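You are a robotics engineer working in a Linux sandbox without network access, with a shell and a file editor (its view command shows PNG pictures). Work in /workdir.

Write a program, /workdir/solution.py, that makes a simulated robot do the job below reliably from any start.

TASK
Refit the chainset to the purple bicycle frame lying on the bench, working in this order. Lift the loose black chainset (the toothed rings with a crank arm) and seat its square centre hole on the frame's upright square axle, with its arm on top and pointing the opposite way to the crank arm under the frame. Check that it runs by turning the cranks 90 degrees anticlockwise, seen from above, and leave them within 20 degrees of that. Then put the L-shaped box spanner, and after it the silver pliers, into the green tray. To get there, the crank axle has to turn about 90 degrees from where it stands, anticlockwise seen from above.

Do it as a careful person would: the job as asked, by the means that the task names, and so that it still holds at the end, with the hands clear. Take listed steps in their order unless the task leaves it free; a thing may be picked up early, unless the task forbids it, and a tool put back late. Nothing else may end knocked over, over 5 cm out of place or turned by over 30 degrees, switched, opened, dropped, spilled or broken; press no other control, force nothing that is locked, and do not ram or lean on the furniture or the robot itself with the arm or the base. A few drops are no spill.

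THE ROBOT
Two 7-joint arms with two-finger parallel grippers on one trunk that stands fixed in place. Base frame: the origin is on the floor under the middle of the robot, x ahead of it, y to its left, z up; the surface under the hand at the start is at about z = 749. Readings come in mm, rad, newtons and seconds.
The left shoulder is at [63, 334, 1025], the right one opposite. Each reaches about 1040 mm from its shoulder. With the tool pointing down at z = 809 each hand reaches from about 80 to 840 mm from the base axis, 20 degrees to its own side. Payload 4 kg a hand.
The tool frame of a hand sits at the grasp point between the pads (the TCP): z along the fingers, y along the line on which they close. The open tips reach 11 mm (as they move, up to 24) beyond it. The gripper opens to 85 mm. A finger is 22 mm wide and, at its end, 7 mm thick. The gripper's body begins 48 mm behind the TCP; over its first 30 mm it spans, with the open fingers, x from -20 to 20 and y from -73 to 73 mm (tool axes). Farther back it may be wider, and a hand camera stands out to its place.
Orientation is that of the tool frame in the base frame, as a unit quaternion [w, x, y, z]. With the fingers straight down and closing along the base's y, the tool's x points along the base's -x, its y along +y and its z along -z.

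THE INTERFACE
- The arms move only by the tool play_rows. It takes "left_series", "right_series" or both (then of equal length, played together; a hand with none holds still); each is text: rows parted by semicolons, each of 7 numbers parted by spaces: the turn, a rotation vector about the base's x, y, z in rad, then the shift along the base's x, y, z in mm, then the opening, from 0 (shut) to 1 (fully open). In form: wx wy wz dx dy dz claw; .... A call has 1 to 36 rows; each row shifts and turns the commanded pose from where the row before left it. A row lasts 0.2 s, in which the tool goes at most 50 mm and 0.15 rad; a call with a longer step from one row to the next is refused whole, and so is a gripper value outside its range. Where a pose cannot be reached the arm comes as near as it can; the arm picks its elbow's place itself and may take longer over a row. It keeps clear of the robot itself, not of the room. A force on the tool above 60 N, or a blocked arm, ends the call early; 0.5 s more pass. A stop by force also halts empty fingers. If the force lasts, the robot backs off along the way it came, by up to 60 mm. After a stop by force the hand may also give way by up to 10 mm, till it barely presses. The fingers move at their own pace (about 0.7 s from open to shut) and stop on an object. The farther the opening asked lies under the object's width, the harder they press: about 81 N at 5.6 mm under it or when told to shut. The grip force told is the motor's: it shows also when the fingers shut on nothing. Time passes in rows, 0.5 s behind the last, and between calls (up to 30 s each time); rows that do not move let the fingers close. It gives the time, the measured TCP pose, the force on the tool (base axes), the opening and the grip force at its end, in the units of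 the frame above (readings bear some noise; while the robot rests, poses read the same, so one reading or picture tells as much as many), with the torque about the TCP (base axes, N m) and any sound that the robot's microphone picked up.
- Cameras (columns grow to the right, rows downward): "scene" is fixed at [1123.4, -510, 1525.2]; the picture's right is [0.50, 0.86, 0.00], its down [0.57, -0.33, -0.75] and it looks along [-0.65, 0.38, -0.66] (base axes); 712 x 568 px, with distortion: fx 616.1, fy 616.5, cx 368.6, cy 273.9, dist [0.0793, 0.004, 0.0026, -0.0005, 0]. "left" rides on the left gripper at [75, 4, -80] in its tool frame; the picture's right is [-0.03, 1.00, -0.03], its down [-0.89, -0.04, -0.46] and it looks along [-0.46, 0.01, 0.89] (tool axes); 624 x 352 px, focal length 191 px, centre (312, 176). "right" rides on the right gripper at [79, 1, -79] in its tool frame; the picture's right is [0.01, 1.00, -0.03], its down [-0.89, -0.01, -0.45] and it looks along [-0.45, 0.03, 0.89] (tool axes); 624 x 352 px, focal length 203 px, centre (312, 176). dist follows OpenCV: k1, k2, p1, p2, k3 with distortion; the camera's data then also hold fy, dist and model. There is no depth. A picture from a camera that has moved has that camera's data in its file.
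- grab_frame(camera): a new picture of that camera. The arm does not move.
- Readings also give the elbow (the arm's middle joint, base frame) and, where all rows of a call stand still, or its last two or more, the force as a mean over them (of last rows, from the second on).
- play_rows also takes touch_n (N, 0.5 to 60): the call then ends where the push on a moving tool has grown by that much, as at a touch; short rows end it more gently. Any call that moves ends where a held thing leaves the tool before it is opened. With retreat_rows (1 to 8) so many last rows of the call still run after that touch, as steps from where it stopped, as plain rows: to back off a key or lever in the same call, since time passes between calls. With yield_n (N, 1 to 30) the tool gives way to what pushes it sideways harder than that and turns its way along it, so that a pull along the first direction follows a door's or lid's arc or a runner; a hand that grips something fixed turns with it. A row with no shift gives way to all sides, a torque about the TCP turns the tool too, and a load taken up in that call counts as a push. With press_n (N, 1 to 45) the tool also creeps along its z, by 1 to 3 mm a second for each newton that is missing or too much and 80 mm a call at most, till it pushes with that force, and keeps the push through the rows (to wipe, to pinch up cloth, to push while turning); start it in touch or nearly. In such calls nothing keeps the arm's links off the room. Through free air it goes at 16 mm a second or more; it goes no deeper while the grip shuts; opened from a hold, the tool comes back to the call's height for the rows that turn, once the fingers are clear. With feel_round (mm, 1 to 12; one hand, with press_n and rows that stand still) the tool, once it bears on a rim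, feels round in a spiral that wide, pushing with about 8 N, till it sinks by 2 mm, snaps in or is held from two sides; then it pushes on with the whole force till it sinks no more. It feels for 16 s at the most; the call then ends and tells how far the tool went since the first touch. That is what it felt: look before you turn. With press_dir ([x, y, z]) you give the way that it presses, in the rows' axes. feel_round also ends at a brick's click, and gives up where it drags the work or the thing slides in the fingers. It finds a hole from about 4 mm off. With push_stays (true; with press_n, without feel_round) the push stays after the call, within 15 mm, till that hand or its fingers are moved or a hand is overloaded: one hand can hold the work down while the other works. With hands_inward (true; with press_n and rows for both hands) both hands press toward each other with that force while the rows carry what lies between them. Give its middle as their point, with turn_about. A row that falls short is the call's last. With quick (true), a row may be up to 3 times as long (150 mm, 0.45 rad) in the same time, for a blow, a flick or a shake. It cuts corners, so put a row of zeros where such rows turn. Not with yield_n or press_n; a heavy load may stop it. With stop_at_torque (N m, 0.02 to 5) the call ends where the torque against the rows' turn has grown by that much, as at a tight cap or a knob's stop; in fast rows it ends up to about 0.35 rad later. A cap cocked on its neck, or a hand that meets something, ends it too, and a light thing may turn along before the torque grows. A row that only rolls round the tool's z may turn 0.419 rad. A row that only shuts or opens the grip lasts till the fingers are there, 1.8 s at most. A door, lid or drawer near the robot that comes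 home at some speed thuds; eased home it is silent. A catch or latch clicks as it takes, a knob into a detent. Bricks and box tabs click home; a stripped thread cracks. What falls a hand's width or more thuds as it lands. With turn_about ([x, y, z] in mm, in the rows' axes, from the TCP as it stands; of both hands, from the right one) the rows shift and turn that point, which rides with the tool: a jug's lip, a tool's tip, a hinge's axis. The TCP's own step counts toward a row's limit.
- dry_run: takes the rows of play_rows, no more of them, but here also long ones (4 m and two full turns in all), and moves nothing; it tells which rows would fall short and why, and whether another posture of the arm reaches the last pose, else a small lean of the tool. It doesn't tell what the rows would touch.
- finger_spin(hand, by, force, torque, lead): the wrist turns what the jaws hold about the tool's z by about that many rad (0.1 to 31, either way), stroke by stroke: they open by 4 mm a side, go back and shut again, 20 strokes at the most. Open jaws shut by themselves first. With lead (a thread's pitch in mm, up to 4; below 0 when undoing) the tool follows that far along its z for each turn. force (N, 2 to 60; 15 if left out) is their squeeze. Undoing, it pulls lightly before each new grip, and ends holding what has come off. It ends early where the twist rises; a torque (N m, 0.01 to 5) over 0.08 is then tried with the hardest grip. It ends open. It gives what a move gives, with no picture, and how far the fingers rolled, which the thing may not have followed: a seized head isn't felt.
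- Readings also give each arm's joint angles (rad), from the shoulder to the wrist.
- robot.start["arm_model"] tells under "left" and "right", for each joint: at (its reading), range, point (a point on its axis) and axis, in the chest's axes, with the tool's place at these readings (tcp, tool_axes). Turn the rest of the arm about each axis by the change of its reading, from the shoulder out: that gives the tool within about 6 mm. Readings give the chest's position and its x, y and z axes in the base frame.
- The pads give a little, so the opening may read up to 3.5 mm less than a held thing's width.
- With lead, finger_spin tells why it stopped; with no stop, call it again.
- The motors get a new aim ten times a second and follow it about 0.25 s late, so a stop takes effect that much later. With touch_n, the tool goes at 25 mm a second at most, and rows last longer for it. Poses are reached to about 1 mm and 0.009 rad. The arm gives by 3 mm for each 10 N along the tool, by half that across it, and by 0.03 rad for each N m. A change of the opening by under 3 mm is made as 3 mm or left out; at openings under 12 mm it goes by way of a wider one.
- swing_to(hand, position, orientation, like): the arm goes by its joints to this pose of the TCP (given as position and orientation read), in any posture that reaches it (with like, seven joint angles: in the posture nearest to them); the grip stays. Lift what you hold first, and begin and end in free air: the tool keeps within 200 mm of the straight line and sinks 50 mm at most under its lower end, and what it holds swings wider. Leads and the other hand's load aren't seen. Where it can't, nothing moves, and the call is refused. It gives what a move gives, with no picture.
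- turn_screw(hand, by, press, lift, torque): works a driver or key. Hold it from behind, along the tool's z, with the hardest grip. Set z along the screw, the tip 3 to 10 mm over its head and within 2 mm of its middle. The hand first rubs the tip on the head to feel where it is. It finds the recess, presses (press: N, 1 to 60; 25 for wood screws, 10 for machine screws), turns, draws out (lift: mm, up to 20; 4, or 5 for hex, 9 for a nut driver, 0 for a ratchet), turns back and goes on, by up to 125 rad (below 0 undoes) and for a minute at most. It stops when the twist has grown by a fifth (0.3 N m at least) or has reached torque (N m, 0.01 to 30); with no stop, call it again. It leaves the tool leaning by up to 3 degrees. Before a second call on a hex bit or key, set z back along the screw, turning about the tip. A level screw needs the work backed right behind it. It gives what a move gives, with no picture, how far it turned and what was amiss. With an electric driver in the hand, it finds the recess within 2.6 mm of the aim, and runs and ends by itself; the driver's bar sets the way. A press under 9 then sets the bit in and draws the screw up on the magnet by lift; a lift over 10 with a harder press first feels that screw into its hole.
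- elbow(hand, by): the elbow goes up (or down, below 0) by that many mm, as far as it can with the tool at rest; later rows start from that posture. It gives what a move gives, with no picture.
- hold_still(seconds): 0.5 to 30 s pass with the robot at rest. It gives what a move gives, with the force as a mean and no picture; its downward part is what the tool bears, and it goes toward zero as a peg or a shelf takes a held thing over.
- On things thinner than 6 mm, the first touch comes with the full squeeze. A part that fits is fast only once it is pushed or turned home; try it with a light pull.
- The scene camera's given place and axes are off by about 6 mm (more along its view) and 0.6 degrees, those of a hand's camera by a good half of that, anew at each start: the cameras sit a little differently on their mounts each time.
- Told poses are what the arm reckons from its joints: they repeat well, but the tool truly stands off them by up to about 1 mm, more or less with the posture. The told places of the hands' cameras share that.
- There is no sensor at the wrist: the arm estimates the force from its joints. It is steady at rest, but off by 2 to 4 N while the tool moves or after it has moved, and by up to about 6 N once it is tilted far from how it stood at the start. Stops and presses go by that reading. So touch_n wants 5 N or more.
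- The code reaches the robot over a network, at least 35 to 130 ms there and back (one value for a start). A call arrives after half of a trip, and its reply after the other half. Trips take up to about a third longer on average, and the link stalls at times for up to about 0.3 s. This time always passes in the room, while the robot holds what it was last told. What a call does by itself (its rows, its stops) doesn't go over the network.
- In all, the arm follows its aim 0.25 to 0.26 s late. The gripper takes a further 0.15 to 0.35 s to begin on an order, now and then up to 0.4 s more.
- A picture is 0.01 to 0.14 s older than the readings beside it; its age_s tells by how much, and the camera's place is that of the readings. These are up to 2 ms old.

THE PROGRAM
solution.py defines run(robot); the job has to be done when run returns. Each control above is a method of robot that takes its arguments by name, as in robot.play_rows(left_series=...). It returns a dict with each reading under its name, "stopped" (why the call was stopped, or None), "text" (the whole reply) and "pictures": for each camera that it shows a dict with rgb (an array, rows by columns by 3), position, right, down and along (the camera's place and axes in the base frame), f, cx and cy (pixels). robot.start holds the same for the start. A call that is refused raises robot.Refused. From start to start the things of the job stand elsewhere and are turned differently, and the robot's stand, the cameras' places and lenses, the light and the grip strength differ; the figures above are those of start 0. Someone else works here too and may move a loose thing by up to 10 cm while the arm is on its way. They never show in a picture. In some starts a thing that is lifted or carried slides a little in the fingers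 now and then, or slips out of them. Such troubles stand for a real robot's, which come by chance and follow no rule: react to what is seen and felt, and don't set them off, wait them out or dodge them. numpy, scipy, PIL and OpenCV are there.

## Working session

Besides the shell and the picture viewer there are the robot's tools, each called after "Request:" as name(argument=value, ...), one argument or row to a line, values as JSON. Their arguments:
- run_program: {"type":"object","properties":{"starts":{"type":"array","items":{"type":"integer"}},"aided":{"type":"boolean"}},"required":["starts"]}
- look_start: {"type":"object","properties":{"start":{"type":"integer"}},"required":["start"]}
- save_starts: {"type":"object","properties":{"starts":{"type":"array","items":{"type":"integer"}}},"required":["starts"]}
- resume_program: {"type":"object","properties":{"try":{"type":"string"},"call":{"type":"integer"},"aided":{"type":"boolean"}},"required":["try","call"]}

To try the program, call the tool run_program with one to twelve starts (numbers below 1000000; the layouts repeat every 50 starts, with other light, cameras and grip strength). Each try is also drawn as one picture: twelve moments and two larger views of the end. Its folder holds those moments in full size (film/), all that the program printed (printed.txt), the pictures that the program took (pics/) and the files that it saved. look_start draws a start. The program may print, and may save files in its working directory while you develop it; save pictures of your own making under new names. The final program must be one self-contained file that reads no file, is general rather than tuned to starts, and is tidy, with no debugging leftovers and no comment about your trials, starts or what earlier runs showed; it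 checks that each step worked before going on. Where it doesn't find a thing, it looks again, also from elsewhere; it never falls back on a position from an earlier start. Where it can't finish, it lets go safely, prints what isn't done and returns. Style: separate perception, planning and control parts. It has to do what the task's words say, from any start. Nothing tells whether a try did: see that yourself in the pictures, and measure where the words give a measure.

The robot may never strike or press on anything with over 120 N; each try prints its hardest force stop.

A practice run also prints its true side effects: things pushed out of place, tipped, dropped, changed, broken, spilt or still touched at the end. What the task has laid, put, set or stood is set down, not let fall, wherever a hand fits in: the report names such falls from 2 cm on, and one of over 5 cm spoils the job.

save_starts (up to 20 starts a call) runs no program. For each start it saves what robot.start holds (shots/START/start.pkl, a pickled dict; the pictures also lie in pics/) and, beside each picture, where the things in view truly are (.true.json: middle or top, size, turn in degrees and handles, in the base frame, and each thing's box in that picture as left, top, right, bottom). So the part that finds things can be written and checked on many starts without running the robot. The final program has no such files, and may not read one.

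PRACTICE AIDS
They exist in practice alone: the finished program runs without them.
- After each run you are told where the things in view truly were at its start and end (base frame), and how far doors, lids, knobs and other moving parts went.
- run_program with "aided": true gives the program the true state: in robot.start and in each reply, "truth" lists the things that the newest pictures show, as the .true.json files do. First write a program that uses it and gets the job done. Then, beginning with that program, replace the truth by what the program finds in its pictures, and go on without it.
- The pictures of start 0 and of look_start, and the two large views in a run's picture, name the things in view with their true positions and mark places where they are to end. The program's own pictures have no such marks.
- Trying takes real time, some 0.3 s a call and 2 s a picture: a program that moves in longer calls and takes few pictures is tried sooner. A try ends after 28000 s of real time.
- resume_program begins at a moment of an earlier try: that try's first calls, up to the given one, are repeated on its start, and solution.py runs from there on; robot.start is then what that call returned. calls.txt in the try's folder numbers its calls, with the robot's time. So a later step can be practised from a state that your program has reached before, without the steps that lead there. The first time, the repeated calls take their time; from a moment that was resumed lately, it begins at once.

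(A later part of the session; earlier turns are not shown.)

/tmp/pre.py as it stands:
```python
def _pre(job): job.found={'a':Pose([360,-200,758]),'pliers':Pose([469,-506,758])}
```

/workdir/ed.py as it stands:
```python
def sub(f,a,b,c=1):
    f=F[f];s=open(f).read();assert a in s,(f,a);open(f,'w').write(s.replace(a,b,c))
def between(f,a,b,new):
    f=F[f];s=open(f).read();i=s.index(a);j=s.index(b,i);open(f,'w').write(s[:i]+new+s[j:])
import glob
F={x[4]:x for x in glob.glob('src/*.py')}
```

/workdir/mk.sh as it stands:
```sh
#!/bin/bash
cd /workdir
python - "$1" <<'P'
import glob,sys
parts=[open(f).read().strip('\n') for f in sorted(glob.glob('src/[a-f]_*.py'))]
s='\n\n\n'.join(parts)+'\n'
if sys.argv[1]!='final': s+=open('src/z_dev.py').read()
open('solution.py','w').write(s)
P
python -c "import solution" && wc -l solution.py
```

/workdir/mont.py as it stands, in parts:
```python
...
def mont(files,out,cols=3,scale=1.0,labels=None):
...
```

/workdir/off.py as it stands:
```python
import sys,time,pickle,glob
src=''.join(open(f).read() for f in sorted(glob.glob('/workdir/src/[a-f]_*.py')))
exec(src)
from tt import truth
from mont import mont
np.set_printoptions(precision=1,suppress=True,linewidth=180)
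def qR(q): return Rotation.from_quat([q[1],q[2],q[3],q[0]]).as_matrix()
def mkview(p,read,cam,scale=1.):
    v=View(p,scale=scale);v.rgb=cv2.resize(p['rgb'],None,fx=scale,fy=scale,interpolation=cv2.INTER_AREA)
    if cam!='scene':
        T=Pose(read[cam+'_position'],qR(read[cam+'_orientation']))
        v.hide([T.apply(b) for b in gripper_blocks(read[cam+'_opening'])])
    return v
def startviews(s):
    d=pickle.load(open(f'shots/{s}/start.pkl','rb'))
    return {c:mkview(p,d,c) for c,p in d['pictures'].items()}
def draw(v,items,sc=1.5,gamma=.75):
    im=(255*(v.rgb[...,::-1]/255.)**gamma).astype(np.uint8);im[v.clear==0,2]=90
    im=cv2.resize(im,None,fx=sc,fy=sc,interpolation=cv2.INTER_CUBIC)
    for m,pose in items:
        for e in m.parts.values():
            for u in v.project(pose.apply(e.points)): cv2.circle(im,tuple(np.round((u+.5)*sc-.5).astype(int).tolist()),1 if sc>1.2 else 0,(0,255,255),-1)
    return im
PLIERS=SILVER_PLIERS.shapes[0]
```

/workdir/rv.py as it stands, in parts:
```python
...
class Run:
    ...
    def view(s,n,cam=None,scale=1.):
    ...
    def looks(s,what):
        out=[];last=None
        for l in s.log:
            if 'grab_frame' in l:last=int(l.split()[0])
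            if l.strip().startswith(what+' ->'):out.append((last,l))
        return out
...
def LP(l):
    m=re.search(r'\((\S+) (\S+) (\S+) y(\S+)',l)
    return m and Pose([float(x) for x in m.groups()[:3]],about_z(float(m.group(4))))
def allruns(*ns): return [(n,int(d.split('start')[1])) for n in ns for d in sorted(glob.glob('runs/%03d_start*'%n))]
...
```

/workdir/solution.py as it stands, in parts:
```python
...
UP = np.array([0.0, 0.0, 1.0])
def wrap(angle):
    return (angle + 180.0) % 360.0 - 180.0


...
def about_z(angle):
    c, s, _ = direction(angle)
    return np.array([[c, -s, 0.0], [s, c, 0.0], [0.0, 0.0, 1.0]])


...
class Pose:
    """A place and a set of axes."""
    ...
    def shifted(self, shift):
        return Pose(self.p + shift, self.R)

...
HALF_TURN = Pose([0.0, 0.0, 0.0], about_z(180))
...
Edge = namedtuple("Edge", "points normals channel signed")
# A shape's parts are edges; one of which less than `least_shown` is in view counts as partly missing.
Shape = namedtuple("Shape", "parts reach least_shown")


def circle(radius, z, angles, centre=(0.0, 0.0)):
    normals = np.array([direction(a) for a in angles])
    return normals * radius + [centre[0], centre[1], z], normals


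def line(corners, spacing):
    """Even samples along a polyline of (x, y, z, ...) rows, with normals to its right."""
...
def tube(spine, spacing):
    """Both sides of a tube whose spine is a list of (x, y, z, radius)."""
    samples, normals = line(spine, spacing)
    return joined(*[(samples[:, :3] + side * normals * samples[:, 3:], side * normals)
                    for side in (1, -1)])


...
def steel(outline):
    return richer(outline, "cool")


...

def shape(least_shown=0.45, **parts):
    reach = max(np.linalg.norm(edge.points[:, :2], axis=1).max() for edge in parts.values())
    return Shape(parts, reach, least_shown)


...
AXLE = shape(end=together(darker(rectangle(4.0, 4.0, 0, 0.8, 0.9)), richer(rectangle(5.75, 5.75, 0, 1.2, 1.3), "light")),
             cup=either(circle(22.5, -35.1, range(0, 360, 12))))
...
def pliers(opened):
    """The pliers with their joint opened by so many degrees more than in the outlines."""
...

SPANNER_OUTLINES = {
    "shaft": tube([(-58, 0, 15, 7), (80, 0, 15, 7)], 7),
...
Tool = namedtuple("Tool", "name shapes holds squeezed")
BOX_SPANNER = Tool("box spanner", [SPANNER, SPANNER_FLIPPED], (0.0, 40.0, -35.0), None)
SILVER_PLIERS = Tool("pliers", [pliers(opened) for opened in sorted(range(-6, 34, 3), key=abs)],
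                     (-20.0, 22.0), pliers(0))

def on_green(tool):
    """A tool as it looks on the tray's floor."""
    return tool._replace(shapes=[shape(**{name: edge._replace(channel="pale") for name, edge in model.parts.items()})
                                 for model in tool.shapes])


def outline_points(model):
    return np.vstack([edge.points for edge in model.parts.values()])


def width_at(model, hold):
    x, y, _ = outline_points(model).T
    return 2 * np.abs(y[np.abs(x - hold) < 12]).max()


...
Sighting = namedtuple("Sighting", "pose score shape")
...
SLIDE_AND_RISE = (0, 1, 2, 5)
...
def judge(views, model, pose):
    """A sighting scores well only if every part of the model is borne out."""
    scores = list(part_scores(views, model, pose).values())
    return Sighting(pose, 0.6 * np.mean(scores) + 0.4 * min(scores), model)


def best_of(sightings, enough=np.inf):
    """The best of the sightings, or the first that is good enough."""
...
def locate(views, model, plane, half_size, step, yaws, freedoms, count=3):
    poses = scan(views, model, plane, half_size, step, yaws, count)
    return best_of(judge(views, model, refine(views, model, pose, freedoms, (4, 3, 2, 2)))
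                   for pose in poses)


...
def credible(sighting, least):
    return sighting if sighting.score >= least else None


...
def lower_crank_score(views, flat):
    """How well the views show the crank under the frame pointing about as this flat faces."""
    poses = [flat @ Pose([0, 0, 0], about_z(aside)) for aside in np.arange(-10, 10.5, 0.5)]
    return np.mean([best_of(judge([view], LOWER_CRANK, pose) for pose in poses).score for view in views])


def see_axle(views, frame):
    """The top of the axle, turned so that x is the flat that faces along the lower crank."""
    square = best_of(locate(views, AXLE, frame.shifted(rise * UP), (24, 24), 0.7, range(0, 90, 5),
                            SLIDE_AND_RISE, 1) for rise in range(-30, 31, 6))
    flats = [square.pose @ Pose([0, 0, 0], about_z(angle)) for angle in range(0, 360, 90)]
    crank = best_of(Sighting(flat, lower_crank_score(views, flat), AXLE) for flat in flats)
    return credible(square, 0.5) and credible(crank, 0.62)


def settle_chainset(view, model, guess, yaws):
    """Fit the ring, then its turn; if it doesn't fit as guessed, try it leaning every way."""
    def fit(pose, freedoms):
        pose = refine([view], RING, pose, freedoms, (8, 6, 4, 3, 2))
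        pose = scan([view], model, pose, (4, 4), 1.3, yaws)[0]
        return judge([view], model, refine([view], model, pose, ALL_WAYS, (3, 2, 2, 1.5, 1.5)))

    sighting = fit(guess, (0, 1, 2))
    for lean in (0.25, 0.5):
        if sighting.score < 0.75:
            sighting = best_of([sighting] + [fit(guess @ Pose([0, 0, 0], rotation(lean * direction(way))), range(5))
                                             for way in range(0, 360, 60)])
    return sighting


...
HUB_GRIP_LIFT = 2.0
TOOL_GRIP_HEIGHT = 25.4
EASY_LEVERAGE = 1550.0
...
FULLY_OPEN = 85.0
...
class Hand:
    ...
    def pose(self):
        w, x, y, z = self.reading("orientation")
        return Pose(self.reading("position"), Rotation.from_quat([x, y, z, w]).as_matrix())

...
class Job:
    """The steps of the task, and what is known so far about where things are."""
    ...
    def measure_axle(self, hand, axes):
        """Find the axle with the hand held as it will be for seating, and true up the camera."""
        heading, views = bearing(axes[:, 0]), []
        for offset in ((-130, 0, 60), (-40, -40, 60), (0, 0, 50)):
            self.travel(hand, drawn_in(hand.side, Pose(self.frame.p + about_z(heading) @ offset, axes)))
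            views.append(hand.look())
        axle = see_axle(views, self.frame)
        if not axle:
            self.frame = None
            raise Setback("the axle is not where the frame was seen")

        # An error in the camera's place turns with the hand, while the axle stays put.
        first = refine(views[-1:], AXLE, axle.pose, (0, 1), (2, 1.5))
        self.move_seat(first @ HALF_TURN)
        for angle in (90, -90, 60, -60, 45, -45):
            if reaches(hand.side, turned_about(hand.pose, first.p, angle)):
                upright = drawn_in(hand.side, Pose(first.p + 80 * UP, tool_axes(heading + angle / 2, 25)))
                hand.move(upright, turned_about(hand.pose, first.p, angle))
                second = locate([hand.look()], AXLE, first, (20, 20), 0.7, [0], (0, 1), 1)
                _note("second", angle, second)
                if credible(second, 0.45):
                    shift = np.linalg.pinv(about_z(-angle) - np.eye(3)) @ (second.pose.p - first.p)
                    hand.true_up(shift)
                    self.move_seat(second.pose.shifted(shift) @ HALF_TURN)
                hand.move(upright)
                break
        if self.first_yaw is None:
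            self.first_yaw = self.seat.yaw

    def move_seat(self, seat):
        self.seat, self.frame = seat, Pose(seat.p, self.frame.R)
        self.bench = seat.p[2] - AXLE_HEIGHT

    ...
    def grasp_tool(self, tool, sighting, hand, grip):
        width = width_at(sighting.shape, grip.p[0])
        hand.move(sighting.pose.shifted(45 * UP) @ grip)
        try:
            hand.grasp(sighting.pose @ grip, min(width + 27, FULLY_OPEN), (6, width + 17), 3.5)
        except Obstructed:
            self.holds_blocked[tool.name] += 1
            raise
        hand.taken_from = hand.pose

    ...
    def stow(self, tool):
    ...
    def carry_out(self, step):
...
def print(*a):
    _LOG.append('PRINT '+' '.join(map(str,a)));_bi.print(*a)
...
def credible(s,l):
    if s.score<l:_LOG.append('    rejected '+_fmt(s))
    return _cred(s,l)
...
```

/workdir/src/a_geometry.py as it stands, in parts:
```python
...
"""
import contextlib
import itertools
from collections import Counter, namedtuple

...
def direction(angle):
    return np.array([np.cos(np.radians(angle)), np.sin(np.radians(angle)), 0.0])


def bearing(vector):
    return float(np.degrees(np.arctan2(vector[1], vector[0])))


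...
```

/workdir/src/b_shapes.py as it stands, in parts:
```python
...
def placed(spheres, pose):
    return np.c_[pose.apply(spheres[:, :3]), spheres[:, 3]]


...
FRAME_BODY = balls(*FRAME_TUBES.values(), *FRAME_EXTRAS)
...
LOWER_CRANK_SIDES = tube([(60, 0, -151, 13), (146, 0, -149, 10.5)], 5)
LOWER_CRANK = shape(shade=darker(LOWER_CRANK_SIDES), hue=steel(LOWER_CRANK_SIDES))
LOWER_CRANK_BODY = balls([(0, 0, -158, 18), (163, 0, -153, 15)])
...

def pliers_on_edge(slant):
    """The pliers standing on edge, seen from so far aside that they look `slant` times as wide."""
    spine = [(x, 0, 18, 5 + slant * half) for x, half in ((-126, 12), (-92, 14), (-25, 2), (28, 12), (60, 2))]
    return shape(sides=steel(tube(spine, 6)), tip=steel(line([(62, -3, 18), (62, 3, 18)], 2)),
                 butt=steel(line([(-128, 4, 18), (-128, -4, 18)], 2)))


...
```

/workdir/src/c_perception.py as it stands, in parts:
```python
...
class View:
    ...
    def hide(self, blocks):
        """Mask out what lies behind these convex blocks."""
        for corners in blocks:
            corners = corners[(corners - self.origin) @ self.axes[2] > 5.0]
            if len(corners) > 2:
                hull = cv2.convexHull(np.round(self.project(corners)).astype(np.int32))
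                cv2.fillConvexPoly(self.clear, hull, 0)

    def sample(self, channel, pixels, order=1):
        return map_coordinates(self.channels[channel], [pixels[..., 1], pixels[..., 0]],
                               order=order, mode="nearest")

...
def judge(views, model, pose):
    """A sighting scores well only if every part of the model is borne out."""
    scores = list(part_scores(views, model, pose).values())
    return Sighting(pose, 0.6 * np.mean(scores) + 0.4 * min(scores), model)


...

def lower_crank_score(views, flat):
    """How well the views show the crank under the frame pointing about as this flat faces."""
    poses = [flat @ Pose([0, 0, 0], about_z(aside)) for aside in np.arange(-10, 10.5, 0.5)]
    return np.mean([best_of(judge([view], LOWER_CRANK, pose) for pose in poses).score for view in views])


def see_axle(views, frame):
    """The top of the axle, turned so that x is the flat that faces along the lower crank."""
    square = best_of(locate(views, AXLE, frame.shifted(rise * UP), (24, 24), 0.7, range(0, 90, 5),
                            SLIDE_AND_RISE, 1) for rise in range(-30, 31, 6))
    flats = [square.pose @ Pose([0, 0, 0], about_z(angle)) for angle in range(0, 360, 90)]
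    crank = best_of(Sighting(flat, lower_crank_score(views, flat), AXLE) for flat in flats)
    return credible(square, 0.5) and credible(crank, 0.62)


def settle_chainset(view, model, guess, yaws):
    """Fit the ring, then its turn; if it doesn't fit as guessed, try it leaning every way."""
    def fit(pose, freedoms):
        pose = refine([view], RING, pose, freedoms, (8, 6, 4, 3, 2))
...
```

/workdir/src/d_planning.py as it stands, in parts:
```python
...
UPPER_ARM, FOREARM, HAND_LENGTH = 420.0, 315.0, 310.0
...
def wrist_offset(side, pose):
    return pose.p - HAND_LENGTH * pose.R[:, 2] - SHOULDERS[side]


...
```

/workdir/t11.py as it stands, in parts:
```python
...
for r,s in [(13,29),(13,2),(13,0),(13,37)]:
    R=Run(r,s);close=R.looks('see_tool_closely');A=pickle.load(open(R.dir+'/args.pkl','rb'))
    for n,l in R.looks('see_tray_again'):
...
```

Request:
run_program(
  starts=[2,20,19,33],
  aided=true,
)

```text
start 2: the program ran to its end; ended at 393 s after 210 calls; force stops 0; side effects: none; picture: runs/020_start2/film.png
truly, at the start (base frame, mm): crank axle middle [733.0, -5.0, 825.0], turned to 4.4 degrees (shut 0.0, open 360.0); box spanner middle [368.0, -252.0, 770.0], turned -100.0 degrees; tool tray middle [486.0, 380.0, 778.0], turned -103.0 degrees; pliers middle [458.0, -446.0, 763.0], turned -4.0 degrees; chainset middle [645.0, -234.0, 831.0], turned -79.0 degrees; duct tape middle [651.0, -310.0, 782.0], turned -84.0 degrees; pliers handle middle [455.0, -438.0, 763.0], turned to -0.0 degrees (shut -6.0, open 32.0); crank bolt middle [541.0, -27.0, 769.0], turned -98.0 degrees
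truly, at the end (base frame, mm): crank axle middle [733.0, -5.0, 825.0], turned to 4.4 degrees (shut 0.0, open 360.0); box spanner middle [368.0, -252.0, 770.0], turned -100.0 degrees; tool tray middle [486.0, 380.0, 778.0], turned -103.0 degrees; pliers middle [432.0, -431.0, 763.0], turned -38.0 degrees; pliers handle middle [436.0, -424.0, 763.0], turned to -6.0 degrees (shut -6.0, open 32.0); duct tape middle [651.0, -310.0, 782.0], turned -84.0 degrees; chainset middle [645.0, -234.0, 831.0], turned -79.0 degrees; derailleur cage middle [578.0, 547.0, 883.0], turned to -0.0 degrees (shut 0.0, open 70.0); spare pedal middle [345.0, -626.0, 769.0], turned -49.0 degrees; pedal middle [431.0, -665.0, 769.0], turned 50.0 degrees; pedal platform middle [473.0, -700.0, 769.0], turned to 0.0 degrees (shut 0.0, open 360.0); spare pedal platform middle [303.0, -663.0, 769.0], turned to 0.0 degrees (shut 0.0, open 360.0); grease brush middle [553.0, -727.0, 764.0], turned -70.0 degrees; crank bolt middle [541.0, -27.0, 769.0], turned -98.0 degrees; wire offcut middle [832.0, -208.0, 760.0], turned -109.0 degrees; lock nut middle [870.0, -294.0, 760.0], turned -74.0 degrees
truly, parts that move: crank axle turns from 0 (shut) to 360 (open) degrees: 4.4 at the start, 4.4 to 4.4 on the way, 4.4 at the end; pliers handle turns from -6 (shut) to 32 (open) degrees: -0 at the start, -6 to -0 on the way, -6 at the end; pedal platform turns from 0 (shut) to 360 (open) degrees: 0 at the start, 0 to 0 on the way, 0 at the end; spare pedal platform turns from 0 (shut) to 360 (open) degrees: 0 at the start, 0 to 0 on the way, 0 at the end; derailleur cage turns from 0 (shut) to 70 (open) degrees: -0 at the start, -0 to -0 on the way, -0 at the end
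[(32, 1.8, 33.1, 33.1, 0.0), (32, 1.8, 33.1, 33.1, 0.0), (32, 1.8, 33.1, 33.1, 0.2), (32, 1.8, 'DROP')]
[(24, 1.8, 'DROP'), (24, 1.8, 33.1, 33.1, 0.0), (24, 1.8, 33.1, 33.1, 0.1), (24, 1.8, 33.1, 33.1, 0.2)]
[(24, 3.5, 33.1, 33.1, 0.2), (24, 3.5, 33.1, 33.1, 0.5), (24, 3.5, 33.1, 33.1, 0.1), (24, 3.5, 33.1, 33.1, -0.1)]
[(24, 1.8, 'DROP'), (24, 1.8, 33.1, 33.1, -0.1), (24, 1.8, 'DROP'), (24, 1.8, 33.1, 33.1, -0.1)]

start 20: the program ran to its end; ended at 404 s after 210 calls; force stops 0; side effects: none; picture: runs/020_start20/film.png
truly, at the start (base frame, mm): crank axle middle [708.0, 17.0, 825.0], turned to 4.4 degrees (shut 0.0, open 360.0); box spanner middle [360.0, -251.0, 770.0], turned -96.0 degrees; tool tray middle [569.0, 226.0, 777.0], turned -9.0 degrees; pliers middle [469.0, -542.0, 762.0], turned 0.0 degrees; crank bolt middle [513.0, -30.0, 769.0], turned -94.0 degrees; swing arm middle [722.0, 299.0, 860.0], turned to -0.0 degrees (shut 0.0, open 4.0); chainset middle [654.0, -189.0, 831.0], turned -100.0 degrees
truly, at the end (base frame, mm): crank axle middle [708.0, 17.0, 825.0], turned to 4.4 degrees (shut 0.0, open 360.0); box spanner middle [360.0, -251.0, 770.0], turned -96.0 degrees; tool tray middle [569.0, 226.0, 777.0], turned -9.0 degrees; pliers middle [490.0, -533.0, 762.0], turned 21.0 degrees; pliers handle middle [486.0, -527.0, 762.0], turned to -6.0 degrees (shut -6.0, open 32.0); spare pedal middle [421.0, -660.0, 768.0], turned -46.0 degrees; pedal middle [498.0, -696.0, 768.0], turned 2.0 degrees; spare pedal platform middle [381.0, -699.0, 768.0], turned to 0.0 degrees (shut 0.0, open 360.0); derailleur cage middle [518.0, 558.0, 883.0], turned to -0.0 degrees (shut 0.0, open 70.0); pedal platform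 middle [500.0, -752.0, 768.0], turned to 0.0 degrees (shut 0.0, open 360.0); grease brush middle [601.0, -731.0, 763.0], turned -54.0 degrees; duct tape middle [638.0, -251.0, 781.0], turned -103.0 degrees; chainset middle [654.0, -189.0, 831.0], turned -100.0 degrees; short socket middle [888.0, -531.0, 773.0], turned 49.0 degrees; grease tub lid middle [871.0, -645.0, 766.0], turned -142.0 degrees; swing arm middle [722.0, 299.0, 860.0], turned to -0.0 degrees (shut 0.0, open 4.0)
truly, parts that move: crank axle turns from 0 (shut) to 360 (open) degrees: 4.4 at the start, 4.4 to 4.4 on the way, 4.4 at the end; swing arm turns from 0 (shut) to 4 (open) degrees: -0 at the start, -0 to -0 on the way, -0 at the end; pliers handle turns from -6 (shut) to 32 (open) degrees: -0 at the start, -6 to -0 on the way, -6 at the end; spare pedal platform turns from 0 (shut) to 360 (open) degrees: 0 at the start, 0 to 0 on the way, 0 at the end; pedal platform turns from 0 (shut) to 360 (open) degrees: 0 at the start, 0 to 0 on the way, 0 at the end; derailleur cage turns from 0 (shut) to 70 (open) degrees: -0 at the start, -0 to -0 on the way, -0 at the end
[(32, 1.8, 'the fingers shut to 0 mm, whic'), (32, 1.8, 33.2, 33.2, -0.2), (32, 1.8, 33.2, 33.2, 0.3), (32, 1.8, 33.2, 33.2, 0.1)]
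[(24, 1.8, 33.2, 33.2, 0.3), (24, 1.8, 'DROP'), (24, 1.8, 33.2, 33.2, 0.0), (24, 1.8, 33.2, 33.2, 0.2)]
[(24, 3.5, 33.2, 33.2, 0.0), (24, 3.5, 33.2, 33.2, -0.2), (24, 3.5, 33.2, 33.2, -0.1), (24, 3.5, 33.2, 33.2, 0.3)]
[(24, 1.8, 'DROP'), (24, 1.8, 'DROP'), (24, 1.8, 33.2, 33.2, 0.1), (24, 1.8, 33.2, 33.2, 0.1)]

start 19: the program ran to its end; ended at 420 s after 206 calls; force stops 0; side effects: none; picture: runs/020_start19/film.png
truly, at the start (base frame, mm): crank axle middle [687.0, 174.0, 812.0], turned to 4.4 degrees (shut 0.0, open 360.0); box spanner middle [369.0, -139.0, 757.0], turned -90.0 degrees; tool tray middle [566.0, 378.0, 765.0], turned -17.0 degrees; pliers middle [424.0, -338.0, 750.0], turned 143.0 degrees; crank bolt middle [491.0, 108.0, 756.0], turned -87.0 degrees; chainset middle [637.0, -48.0, 818.0], turned -74.0 degrees; pliers handle middle [422.0, -347.0, 750.0], turned to -0.0 degrees (shut -6.0, open 32.0); swing arm middle [674.0, 456.0, 848.0], turned to -0.0 degrees (shut 0.0, open 4.0)
truly, at the end (base frame, mm): crank axle middle [687.0, 174.0, 812.0], turned to 4.4 degrees (shut 0.0, open 360.0); box spanner middle [369.0, -139.0, 757.0], turned -90.0 degrees; tool tray middle [566.0, 378.0, 765.0], turned -17.0 degrees; pliers middle [413.0, -332.0, 750.0], turned -27.0 degrees; pliers handle middle [408.0, -338.0, 749.0], turned to -6.0 degrees (shut -6.0, open 32.0); spare pedal middle [478.0, -569.0, 756.0], turned -39.0 degrees; spare pedal platform middle [444.0, -612.0, 756.0], turned to 0.0 degrees (shut 0.0, open 360.0); pedal middle [570.0, -535.0, 756.0], turned -6.0 degrees; pedal platform middle [565.0, -590.0, 756.0], turned to 0.0 degrees (shut 0.0, open 360.0); derailleur cage middle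 [447.0, 695.0, 871.0], turned to -0.0 degrees (shut 0.0, open 70.0); swing arm middle [674.0, 456.0, 848.0], turned to -0.0 degrees (shut 0.0, open 4.0); grease brush middle [687.0, -630.0, 751.0], turned -102.0 degrees; chainset middle [637.0, -48.0, 818.0], turned -74.0 degrees; duct tape middle [662.0, -101.0, 769.0], turned -71.0 degrees; bearing cone middle [770.0, -497.0, 751.0], turned 140.0 degrees
truly, parts that move: crank axle turns from 0 (shut) to 360 (open) degrees: 4.4 at the start, 4.4 to 4.4 on the way, 4.4 at the end; pliers handle turns from -6 (shut) to 32 (open) degrees: -0 at the start, -6 to -0 on the way, -6 at the end; swing arm turns from 0 (shut) to 4 (open) degrees: -0 at the start, -0 to -0 on the way, -0 at the end; pedal platform turns from 0 (shut) to 360 (open) degrees: 0 at the start, 0 to 0 on the way, 0 at the end; spare pedal platform turns from 0 (shut) to 360 (open) degrees: 0 at the start, 0 to 0 on the way, 0 at the end; derailleur cage turns from 0 (shut) to 70 (open) degrees: -0 at the start, -0 to -0 on the way, -0 at the end
[(32, 1.8, 'DROP'), (32, 1.8, 33.1, 33.1, 0.0), (32, 1.8, 33.1, 33.1, 0.6), (32, 1.8, 33.1, 33.1, 0.3)]
[(24, 1.8, 'DROP'), (24, 1.8, 33.1, 33.1, 0.4), (24, 1.8, 33.1, 33.1, 0.3), (24, 1.8, 33.1, 33.1, -0.2)]
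[(24, 3.5, 33.1, 33.1, 0.0), (24, 3.5, 33.1, 33.1, 0.3), (24, 3.5, 33.1, 33.1, 0.1), (24, 3.5, 33.1, 33.1, 0.2)]
[(24, 1.8, 'DROP'), (24, 1.8, 33.1, 33.1, 0.3), (24, 1.8, 33.1, 33.1, 0.1), (24, 1.8, 33.1, 33.1, 0.1)]

start 33: the program ran to its end; ended at 454 s after 219 calls; force stops 0; side effects: none; picture: runs/020_start33/film.png
truly, at the start (base frame, mm): crank axle middle [698.0, -14.0, 823.0], turned to 0.0 degrees (shut 0.0, open 360.0); box spanner middle [332.0, -252.0, 768.0], turned -101.0 degrees; tool tray middle [518.0, 275.0, 776.0], turned -35.0 degrees; pliers middle [450.0, -233.0, 761.0], turned 10.0 degrees; pliers handle middle [445.0, -226.0, 761.0], turned to -0.0 degrees (shut -6.0, open 32.0); chainset middle [608.0, -243.0, 829.0], turned -95.0 degrees; crank bolt middle [499.0, -25.0, 767.0], turned -102.0 degrees; duct tape middle [602.0, -314.0, 780.0], turned -95.0 degrees; swing arm middle [740.0, 265.0, 859.0], turned to -0.0 degrees (shut 0.0, open 4.0)
truly, at the end (base frame, mm): crank axle middle [698.0, -14.0, 823.0], turned to 0.0 degrees (shut 0.0, open 360.0); box spanner middle [332.0, -252.0, 768.0], turned -101.0 degrees; tool tray middle [518.0, 275.0, 776.0], turned -35.0 degrees; pliers middle [467.0, -220.0, 761.0], turned 23.0 degrees; pliers handle middle [463.0, -214.0, 761.0], turned to -6.0 degrees (shut -6.0, open 32.0); chainset middle [608.0, -243.0, 829.0], turned -95.0 degrees; crank bolt middle [499.0, -25.0, 767.0], turned -102.0 degrees; duct tape middle [602.0, -314.0, 780.0], turned -95.0 degrees; derailleur cage middle [559.0, 541.0, 882.0], turned to -0.0 degrees (shut 0.0, open 70.0); wire offcut middle [801.0, -141.0, 758.0], turned -51.0 degrees
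truly, parts that move: crank axle turns from 0 (shut) to 360 (open) degrees: 0 at the start, 0 to 0 on the way, 0 at the end; pliers handle turns from -6 (shut) to 32 (open) degrees: -0 at the start, -6 to -0 on the way, -6 at the end; swing arm turns from 0 (shut) to 4 (open) degrees: -0 at the start, -0 to -0 on the way, -0 at the end; pedal platform turns from 0 (shut) to 360 (open) degrees: 0 at the start, 0 to 0 on the way, 0 at the end; derailleur cage turns from 0 (shut) to 70 (open) degrees: -0 at the start, -0 to -0 on the way, -0 at the end; spanner jaw slides from 0 (shut) to 43 (open) mm: 9.7 at the start, 9.7 to 9.7 on the way, 9.7 at the end
[(32, 1.8, 'DROP'), (32, 1.8, 'DROP'), (32, 1.8, 'DROP'), (32, 1.8, 33.2, 33.2, -0.1)]
[(24, 1.8, 32.5, 32.5, -0.1), (24, 1.8, 33.2, 33.2, 0.1), (24, 1.8, 'DROP'), (24, 1.8, 33.2, 33.2, 0.2)]
[(24, 3.5, 33.2, 33.2, 0.2), (24, 3.5, 'DROP'), (24, 3.5, 'DROP'), (24, 3.5, 'DROP')]
[(24, 1.8, 33.2, 33.2, 0.0), (24, 1.8, 33.2, 33.2, 0.0), (24, 1.8, 33.2, 33.2, 0.2), (24, 1.8, 32.8, 32.8, -0.1)]
```

```bash
cd /workdir && cat > /tmp/e.py <<'E'
from ed import *
between('b','def pliers_on_edge','SPANNER_OUTLINES = {','''PLIERS_ON_EDGE = shape(weight=0.84, sides=steel(tube([(-126, 0, 18, 6.4), (-25, 0, 18, 5.2), (60, 0, 18, 6)], 6)),
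                       tip=steel(line([(62, -3, 18), (62, 3, 18)], 2)),
                       butt=steel(line([(-128, 4, 18), (-128, -4, 18)], 2)))
PLIERS_FLAT = [pliers(opened) for opened in sorted(range(-6, 34, 3), key=abs)]

''')
between('b','SILVER_PLIERS = ','def on_green','''SILVER_PLIERS = Tool("pliers", PLIERS_FLAT + [PLIERS_ON_EDGE], (23.0, -20.0), PLIERS_FLAT[0])


''')
between('b',"# A shape's parts are edges",'def circle','''# A shape's parts are edges; one of which less than `least_shown` is in view counts as partly missing.
# A plain shape, which much else resembles, has a `weight` under 1 and so has to fit better.
Shape = namedtuple("Shape", "parts reach least_shown weight")


''')
sub('b','def shape(least_shown=0.45, **parts)','def shape(least_shown=0.45, weight=1.0, **parts)')
sub('b','Shape(parts, reach, least_shown)','Shape(parts, reach, least_shown, weight)')
between('b','    return tool._replace(shapes=[shape(','def outline_points','''    def paled(model):
        return model._replace(parts={name: edge._replace(channel="pale") for name, edge in model.parts.items()})

    return tool._replace(shapes=[paled(model) for model in tool.shapes])


''')
sub('c','0.6 * np.mean(scores) + 0.4 * min(scores), model','model.weight * (0.6 * np.mean(scores) + 0.4 * min(scores)), model')
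sub('f','width = width_at(sighting.shape, grip.p[0])','width = max(width_at(model, grip.p[0]) for model in (sighting.shape, tool.shapes[0]))')
sub('f','min(width + 27, FULLY_OPEN), (6, width + 17), 3.5)','min(width + 26, FULLY_OPEN), (6, width + 17), 3.5)')
sub('d','TOOL_GRIP_HEIGHT = 25.4','TOOL_GRIP_HEIGHT = 24.0')
between('c','def see_axle(','def settle_chainset','''def see_axle(views, frame, crank_before=None):
    """The top of the axle, turned so that x is the flat that faces along the lower crank."""
    square = best_of(locate(views, AXLE, frame.shifted(rise * UP), (24, 24), 0.7, range(0, 90, 5),
                            SLIDE_AND_RISE, 1) for rise in range(-30, 31, 6))
    flats = [square.pose @ Pose([0, 0, 0], about_z(angle)) for angle in range(0, 360, 90)]
    crank = best_of(Sighting(flat, lower_crank_score(views, flat), AXLE) for flat in flats)
    as_before = crank_before and abs(wrap(crank.pose.yaw - crank_before.yaw)) < 45
    return credible(square, 0.5) and credible(crank, 0.35 if as_before else 0.62)


''')
sub('f','axle = see_axle(views, self.frame)','axle = see_axle(views, self.frame, self.seat and self.seat @ HALF_TURN)')
E
python3 /tmp/e.py; cat > res.py <<'E'
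"""res.py run start steps [pre.py]: dev build that resumes with the state known from that try's log"""
import sys,os
from rv import *
r=Run(sys.argv[1],sys.argv[2]);fr=LP(r.looks('see_frame')[0][1]);ax=LP(r.looks('see_axle')[0][1])
os.system('./mk.sh')
pre=open(sys.argv[4]).read() if len(sys.argv)>4 else 'def _pre(job): pass\n'
open('solution.py','a').write(pre+f'''
def _run(robot):
    job=Job(robot);job.frame=Pose({fr.p.tolist()},about_z({fr.yaw}));job.move_seat(Pose({ax.p.tolist()},about_z({ax.yaw}))@HALF_TURN)
    job.cranks=None if 'C' in {sys.argv[3]!r} else job.seat@Pose([0,0,0],about_z(92));job.first_yaw=job.seat.yaw
    _pre(job)
    for t in {sys.argv[3]!r}:
        ok=job.carry_out(dict(C=job.fit_chainset,T=job.turn_cranks,S=lambda: job.stow(BOX_SPANNER),P=lambda: job.stow(SILVER_PLIERS))[t]);print('Done',t,ok)
        if not ok: break
    job.carry_out(job.withdraw)
TRIES=4
''')
E
python3 res.py 18 35 CTSP
```

```text
1505 solution.py
```

Request:
resume_program(
  try="018_start35",
  call=29,
)

```text
start 35: the program ran to its end; ended at 186 s after 45 calls; force stops 0; side effects: wire end was pushed out of place; picture: runs/021_start35/film.png
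truly, at the start (base frame, mm): crank axle middle [649.0, 168.0, 817.0], turned to 4.5 degrees (shut 0.0, open 360.0); box spanner middle [345.0, -150.0, 762.0], turned -87.0 degrees; tool tray middle [462.0, 270.0, 770.0], turned -158.0 degrees; pliers middle [436.0, -433.0, 755.0], turned -41.0 degrees; chainset middle [599.0, -30.0, 823.0], turned -87.0 degrees; duct tape middle [605.0, -105.0, 774.0], turned -82.0 degrees; crank bolt middle [465.0, 103.0, 761.0], turned -88.0 degrees
truly, at the end (base frame, mm): crank axle middle [632.0, 175.0, 817.0], turned to -21.2 degrees (shut 0.0, open 360.0); box spanner middle [345.0, -150.0, 762.0], turned -87.0 degrees; tool tray middle [462.0, 270.0, 770.0], turned -158.0 degrees; pliers middle [436.0, -433.0, 755.0], turned -41.0 degrees; swing arm middle [623.0, 454.0, 853.0], turned to -0.0 degrees (shut 0.0, open 4.0); pedal middle [566.0, -593.0, 761.0], turned 18.0 degrees; pedal platform middle [583.0, -646.0, 761.0], turned to 0.0 degrees (shut 0.0, open 360.0); spare pedal middle [392.0, -613.0, 761.0], turned -38.0 degrees; pliers handle middle [438.0, -424.0, 755.0], turned to -0.0 degrees (shut -6.0, open 32.0); spare pedal platform middle [358.0, -657.0, 761.0], turned to 0.0 degrees (shut 0.0, open 360.0); grease brush middle [680.0, -556.0, 756.0], turned -99.0 degrees; rack bolt middle [490.0, -778.0, 758.0], turned -81.0 degrees; rack bolt middle [533.0, -777.0, 758.0], turned -69.0 degrees
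truly, parts that move: crank axle turns from 0 (shut) to 360 (open) degrees: 4.5 at the start, -21.2 to 4.5 on the way, -21.2 at the end; pedal platform turns from 0 (shut) to 360 (open) degrees: 0 at the start, 0 to 0 on the way, 0 at the end; pliers handle turns from -6 (shut) to 32 (open) degrees: -0 at the start, -0 to -0 on the way, -0 at the end; spare pedal platform turns from 0 (shut) to 360 (open) degrees: 0 at the start, 0 to 0 on the way, 0 at the end; swing arm turns from 0 (shut) to 4 (open) degrees: -0 at the start, -0 to -0 on the way, -0 at the end; thirteenth length of chain turns from -100 (shut) to 100 (open) degrees: -0 at the start, -0 to -0 on the way, -0 at the end; third length of chain turns from -100 (shut) to 100 (open) degrees: -0 at the start, -0 to -0 on the way, -0 at the end; eleventh length of chain turns from -100 (shut) to 100 (open) degrees: 0 at the start, 0 to 0 on the way, 0 at the end
Setback: the axle stands so that the chainset needs another grip
Setback: the axle is not where the frame was seen
Setback: the left arm fell short of its goal
Setback: the axle is not where the frame was seen
Done C False
```

```bash
cd /workdir && grep -v "grab_frame" runs/021_start35/log.txt | sed 's/ F\[[^]]*\]//; s/play_ //' | cut -c1-120 | head -58
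```

```text
1 t60 l n9  (570.4 -60.1 1100.4 y-75.3 t27.2) op85.2 q[43, 33, 30, 60, -39, 76, 61]  
    see_chainset -> (710.5 5.6 787.8 y-157.5 t4.0) s=0.58  14.2s
    plan_hub_grip -> [left (7.8 -3.6 16.6 y155.0 t46.0)]  0.0s
3 t80 l n13  (648.7 322.2 1008.2 y-108.8 t46.0) op85.2 q[-25, 69, -55, 22, 6, 113, 103]  
5 t82 l n4  (617.6 262.1 1008.5 y-109.0 t46.0) op85.2 q[-29, 62, -57, 46, 3, 97, 99]  
7 t83 l n4  (643.0 210.6 998.3 y-108.9 t46.1) op85.2 q[-22, 65, -56, 41, 3, 96, 96]  
    see_axle -> (645.8 216.8 948.6 y-110.5 t0.0) s=0.56  1.3s
9 t89 l n19  (651.6 214.7 998.7 y-19.0 t46.0) op85.2 q[-12, 22, -24, 110, -6, 4, 19]  
NOTE second 90 (638.9 216.6 948.6 y-110.5 t0.0) s=0.91
11 t92 l n10  (646.4 215.7 1027.8 y-63.6 t24.9) op85.2 q[-23, 38, -43, 71, 6, 64, 52]  
PRINT Setback: the axle stands so that the chainset needs another grip
12 t93 l n2  (646.4 215.7 1028.0 y-63.6 t24.9) op85.2 q[-23, 38, -43, 71, 6, 64, 52]  
13 t94 r n2  (499.8 -559.7 1150.0 y0.2 t0.1) op85.2 q[-27, 27, 1, 53, -1, 101, 28]  
14 t96 l n10  (569.6 -60.0 1100.5 y-75.5 t27.1) op85.2 q[9, 38, -43, 58, 10, 69, 34]  
    rejected (707.9 2.1 786.1 y-150.6 t2.0) s=0.48
    see_chainset -> None  13.6s
16 t112 l n10  (560.2 40.0 1130.6 y-19.6 t20.2) op85.2 q[19, 24, -23, 66, 16, 73, -21]  
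    see_chainset -> (705.1 -4.0 792.4 y141.7 t6.6) s=0.79  1.4s
    plan_hub_grip -> [left (8.6 0.7 16.6 y-175.0 t46.0)]  0.0s
18 t118 l n18  (657.4 332.4 1008.0 y-105.9 t45.7) op85.2 q[-26, 68, -52, 23, 3, 111, 102]  
20 t120 l n4  (613.5 262.4 1008.8 y-105.3 t46.0) op85.2 q[-32, 59, -54, 51, -1, 92, 98]  
22 t122 l n4  (642.7 212.5 998.2 y-105.6 t46.1) op85.2 q[-24, 62, -53, 45, -1, 92, 96]  
    rejected (642.6 213.4 948.1 y-20.3 t0.0) s=0.60
    see_axle -> None  1.3s
PRINT Setback: the axle is not where the frame was seen
24 t124 l n2  (642.5 212.6 998.4 y-105.6 t46.1) op85.2 q[-24, 62, -53, 45, -1, 92, 96]  
25 t125 r n2  (499.8 -559.7 1150.0 y0.2 t0.1) op85.2 q[-27, 27, 1, 53, -1, 101, 28]  
26 t127 l n9  (600.6 240.6 1130.3 y-90.2 t27.4) op85.2 q[-25, 39, -48, 51, 2, 93, 76]  
    see_frame -> (639.3 213.3 936.6 y5.3 t0.0) s=0.45  0.4s
28 t130 l n9  (570.0 -60.4 1099.0 y-74.9 t26.7) op85.2 q[10, 37, -40, 58, 8, 69, 34]  
    see_chainset -> (709.7 0.7 787.4 y-157.3 t3.9) s=0.56  14.0s
    plan_hub_grip -> [left (6.9 -0.6 17.1 y175.0 t42.0)]  0.0s
30 t147 l n13  (601.1 297.7 1099.8 y-114.8 t41.8) op85.2 q[-24, 58, -52, 28, 1, 117, 101]  
PRINT Setback: the left arm fell short of its goal
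31 t148 l n2  (601.0 297.6 1099.1 y-114.6 t41.7) op85.2 q[-24, 58, -52, 27, 1, 117, 101]  
32 t149 r n2  (499.9 -559.9 1150.0 y0.2 t0.1) op85.2 q[-27, 27, 1, 53, -1, 101, 28]  
33 t151 l n10  (569.3 -59.8 1099.6 y-74.8 t26.9) op85.2 q[11, 36, -36, 58, 5, 69, 36]  
    rejected (710.2 0.2 787.5 y136.6 t5.1) s=0.55
    see_chainset -> None  13.9s
35 t168 l n10  (559.4 39.8 1130.6 y-20.5 t20.2) op85.2 q[22, 23, -17, 66, 13, 72, -18]  
    see_chainset -> (705.0 -3.8 793.0 y141.8 t6.3) s=0.78  1.5s
    plan_hub_grip -> [left (8.6 0.7 16.6 y-175.0 t46.0)]  0.0s
37 t174 l n19  (661.4 334.7 995.8 y-105.0 t45.8) op85.2 q[-26, 70, -55, 21, 6, 111, 102]  
39 t176 l n4  (611.0 262.6 997.1 y-105.4 t46.1) op85.2 q[-33, 62, -60, 53, 4, 91, 96]  
41 t177 l n4  (639.3 213.2 986.4 y-105.7 t45.9) op85.2 q[-26, 64, -59, 48, 4, 89, 94]  
    rejected (642.3 213.4 949.2 y-21.7 t0.0) s=0.56
    see_axle -> None  1.3s
PRINT Setback: the axle is not where the frame was seen
43 t180 l n2  (639.4 213.7 986.4 y-105.7 t45.9) op85.2 q[-26, 64, -59, 48, 4, 89, 94]  
44 t181 r n2  (499.9 -559.8 1150.0 y0.2 t0.1) op85.2 q[-27, 27, 1, 53, -1, 101, 28]  
PRINT Done C False
45 t186 l n24  (499.9 559.6 1150.1 y-0.3 t0.3) op85.2 q[-43, 29, -31, 52, 15, 102, 18]  
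```

```bash
cd /workdir && cat > /tmp/a.py <<'E'
from rv import *
d=pickle.load(open('shots/0/start.pkl','rb'));m=d['arm_model']['left']
print([np.degrees(j['range']).round().tolist() for j in (m['joints'] if 'joints' in m else [])] or m.keys())
def wrist_bend(side,pose):
    w=wrist_offset(side,pose);span,out=np.linalg.norm(w),np.hypot(*w[:2])
    a=np.arctan2(w[2],out)+np.arccos(min((UPPER_ARM**2+span**2-FOREARM**2)/(2*UPPER_ARM*span),1))
    e=UPPER_ARM*(np.cos(a)*direction(bearing(w))+np.sin(a)*UP)
    return np.degrees(np.arccos((w-e)@pose.R[:,2]/np.linalg.norm(w-e)))
R=[]
for n,st in allruns(16,18,21):
    for k,name,a,r in Run(n,st).rec[4:]:
        if name=='play_rows' and isinstance(r,dict):
            h='left' if 'left_series' in a else 'right';P=Pose(r[h+'_position'],qR(r[h+'_orientation']))
            R.append((wrist_bend(h,P),np.degrees(r[h+'_joint angles'][5]),P.slope,n,st,k))
R=np.array(R)
for lo in range(-10,125,10):
    s=R[(R[:,1]>=lo)&(R[:,1]<lo+10)]
    if len(s):print(lo,len(s),np.percentile(s[:,0]-s[:,1],[0,10,50,90,100]))
print(R[R[:,1]>110][:,[0,1,2,3,4,5]][::3])
r=Run(21,35);P=Pose([642.6,213.4,948.1],about_z(-110.3))
mont([draw(r.view(n),[(LOWER_CRANK,P),(LOWER_CRANK,P@Pose([0,0,0],about_z(90)))],1.1) for n in (19,21,23,27)],'v/a.png',2,1)
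E
python3 /tmp/a.py
```

```text
dict_keys(['at', 'range', 'point', 'axis', 'slides', 'tcp', 'tool_axes'])
-10 13 [22.1 28.8 39.3 44.  44.7]
0 23 [ 6.2  7.2 23.4 32.9 34. ]
10 69 [-0.7  0.3 10.5 24.1 26.5]
20 165 [-3.  -1.1  4.6 10.9 24.4]
30 213 [-25.2 -11.1   0.2   6.9  20.6]
40 257 [-24.2 -11.1  -1.7   3.7  17.6]
50 236 [-25.8 -18.8  -3.    0.2  16.3]
60 291 [-40.9 -18.5  -8.1   0.2  14.8]
70 244 [-41.1 -20.1  -6.4  -0.    9. ]
80 224 [-31.5 -16.5  -8.1  -0.    8.1]
90 111 [-13.  -11.2  -7.6   3.9   8.5]
100 231 [-11.1  -7.7  -1.9   0.1   0.2]
110 5 [3.7 3.8 4.2 4.4 4.5]
[[116.1 112.2  46.   18.   35.  112. ]
 [121.6 117.3  41.7  21.   35.   31. ]]
```

View /workdir/v/a.png

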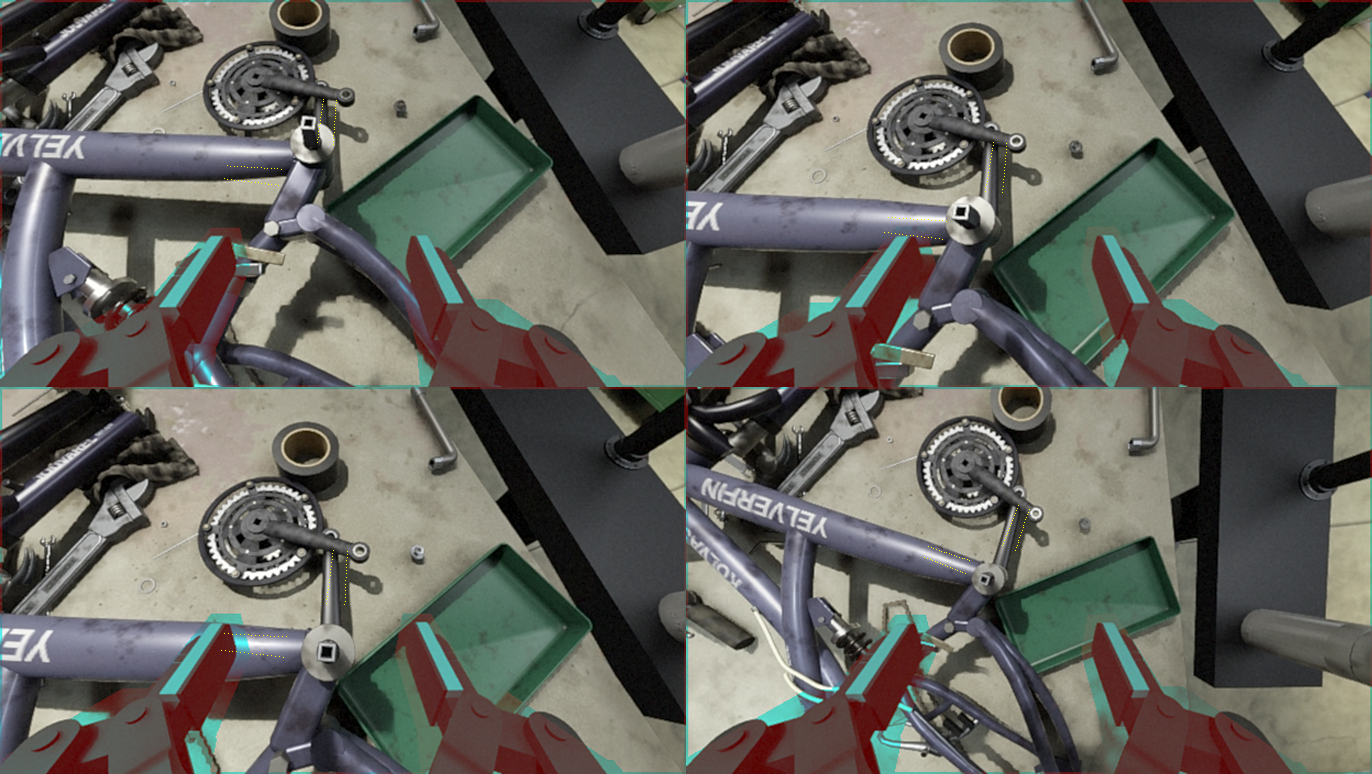

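```bash
cd /workdir && cat > /tmp/e.py <<'E'
from ed import *
sub('a','import contextlib\n','import contextlib\nimport copy\n')
sub('c','''    def sample(self, channel''','''    def behind(self, spheres):
        """A copy of this view that leaves out what these spheres cover."""
        view = copy.copy(self)
        view.clear = self.clear.copy()
        disc = np.array([direction(angle) for angle in range(0, 360, 30)]) @ self.axes
        view.hide(sphere[:3] + (sphere[3] + 3.0) * disc for sphere in spheres)
        return view

    def sample(self, channel''')
between('c','def lower_crank_score','def settle_chainset','''def lower_crank_score(views, flat):
    """How well the two best views show the crank under the frame pointing about as this flat faces."""
    poses = [flat @ Pose([0, 0, 0], about_z(aside)) for aside in np.arange(-10, 10.5, 0.5)]
    scores = [best_of(judge([view], LOWER_CRANK, pose) for pose in poses).score for view in views]
    return np.mean(sorted(scores)[-2:])


def see_axle(views, frame):
    """The top of the axle, turned so that x is the flat that faces along the lower crank."""
    square = best_of(locate(views, AXLE, frame.shifted(rise * UP), (24, 24), 0.7, range(0, 90, 5),
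                            SLIDE_AND_RISE, 1) for rise in range(-30, 31, 6))
    flats = [square.pose @ Pose([0, 0, 0], about_z(angle)) for angle in range(0, 360, 90)]
    below = [view.behind(placed(FRAME_BODY, Pose(square.pose.p, frame.R))) for view in views]
    crank = best_of(Sighting(flat, lower_crank_score(below, flat), AXLE) for flat in flats)
    return credible(square, 0.5) and credible(crank, 0.5)


''')
sub('f','see_axle(views, self.frame, self.seat and self.seat @ HALF_TURN)','see_axle(views, self.frame)')
E
python3 /tmp/e.py; cat > /tmp/a.py <<'E'
from rv import *
from multiprocessing import Pool
def f(a):
    n,st=a;r=Run(n,st);out=[];g=[x[0] for x in r.rec if x[1]=='grab_frame']
    for k,name,args in pickle.load(open(r.dir+'/args.pkl','rb')):
        if name!='see_axle' or len(out)>3:continue
        V=[r.view(c) for c in g[g.index(k)-2:g.index(k)+1]];fr=Pose(*args[1])
        s=see_axle(V,fr)
        if not s: out.append((a,None));continue
        B=[v.behind(placed(FRAME_BODY,Pose(s.pose.p,fr.R))) for v in V]
        out.append((a,round(wrap(s.pose.yaw-fr.yaw)),[round(100*lower_crank_score(B,s.pose@Pose([0,0,0],about_z(t)))) for t in (0,90,180,270)]))
    return out
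O=sum(Pool(8).map(f,allruns(13,15,16,18,21)),[])
print(len(O))
for o in O:
    if o[1] is None or o[2][0]<80 or max(o[2][1:])>42 or abs(o[1]+92)>8: print(o)
E
python3 /tmp/a.py
```

```text
48
((15, 7), -90, [88, 37, 56, 37])
((15, 7), -90, [88, 36, 52, 40])
((16, 16), -93, [98, 27, 46, 16])
((16, 18), -90, [97, 30, 71, 24])
((18, 30), -94, [95, 45, 18, 20])
((18, 35), -26, [88, 31, 30, 63])
((18, 35), -27, [79, 33, 32, 69])
((18, 35), -26, [79, 33, 33, 70])
((18, 36), -94, [97, 30, 43, 44])
((21, 35), -116, [67, 48, 33, 35])
((21, 35), -116, [64, 60, 31, 31])
((21, 35), -117, [64, 63, 25, 31])
```

```bash
cd /workdir && cat > /tmp/e.py <<'E'
from ed import *
sub('b','LOWER_CRANK = shape(shade=','LOWER_CRANK = shape(0.9, shade=')
E
python3 /tmp/e.py; sed -i 's/^print(len(O))/print(len(O));print(sorted(o[2][0] for o in O if o[1])[:12],sorted(max(o[2][1:]) for o in O if o[1])[-12:])/' /tmp/a.py; python3 /tmp/a.py
```

```text
48
[60, 61, 61, 64, 64, 64, 76, 79, 80, 81, 81, 85] [35, 35, 36, 36, 37, 38, 38, 40, 42, 42, 43, 47]
((15, 11), -90, [76, 23, 24, 35])
((16, 20), -88, [79, 26, 19, 12])
((18, 35), -116, [61, 47, 16, 26])
((18, 35), -117, [60, 42, 16, 23])
((18, 35), -116, [61, 42, 16, 26])
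((18, 36), -94, [97, 15, 23, 43])
((21, 35), -116, [64, 24, 19, 25])
((21, 35), -116, [64, 30, 17, 23])
((21, 35), -117, [64, 31, 15, 25])
```

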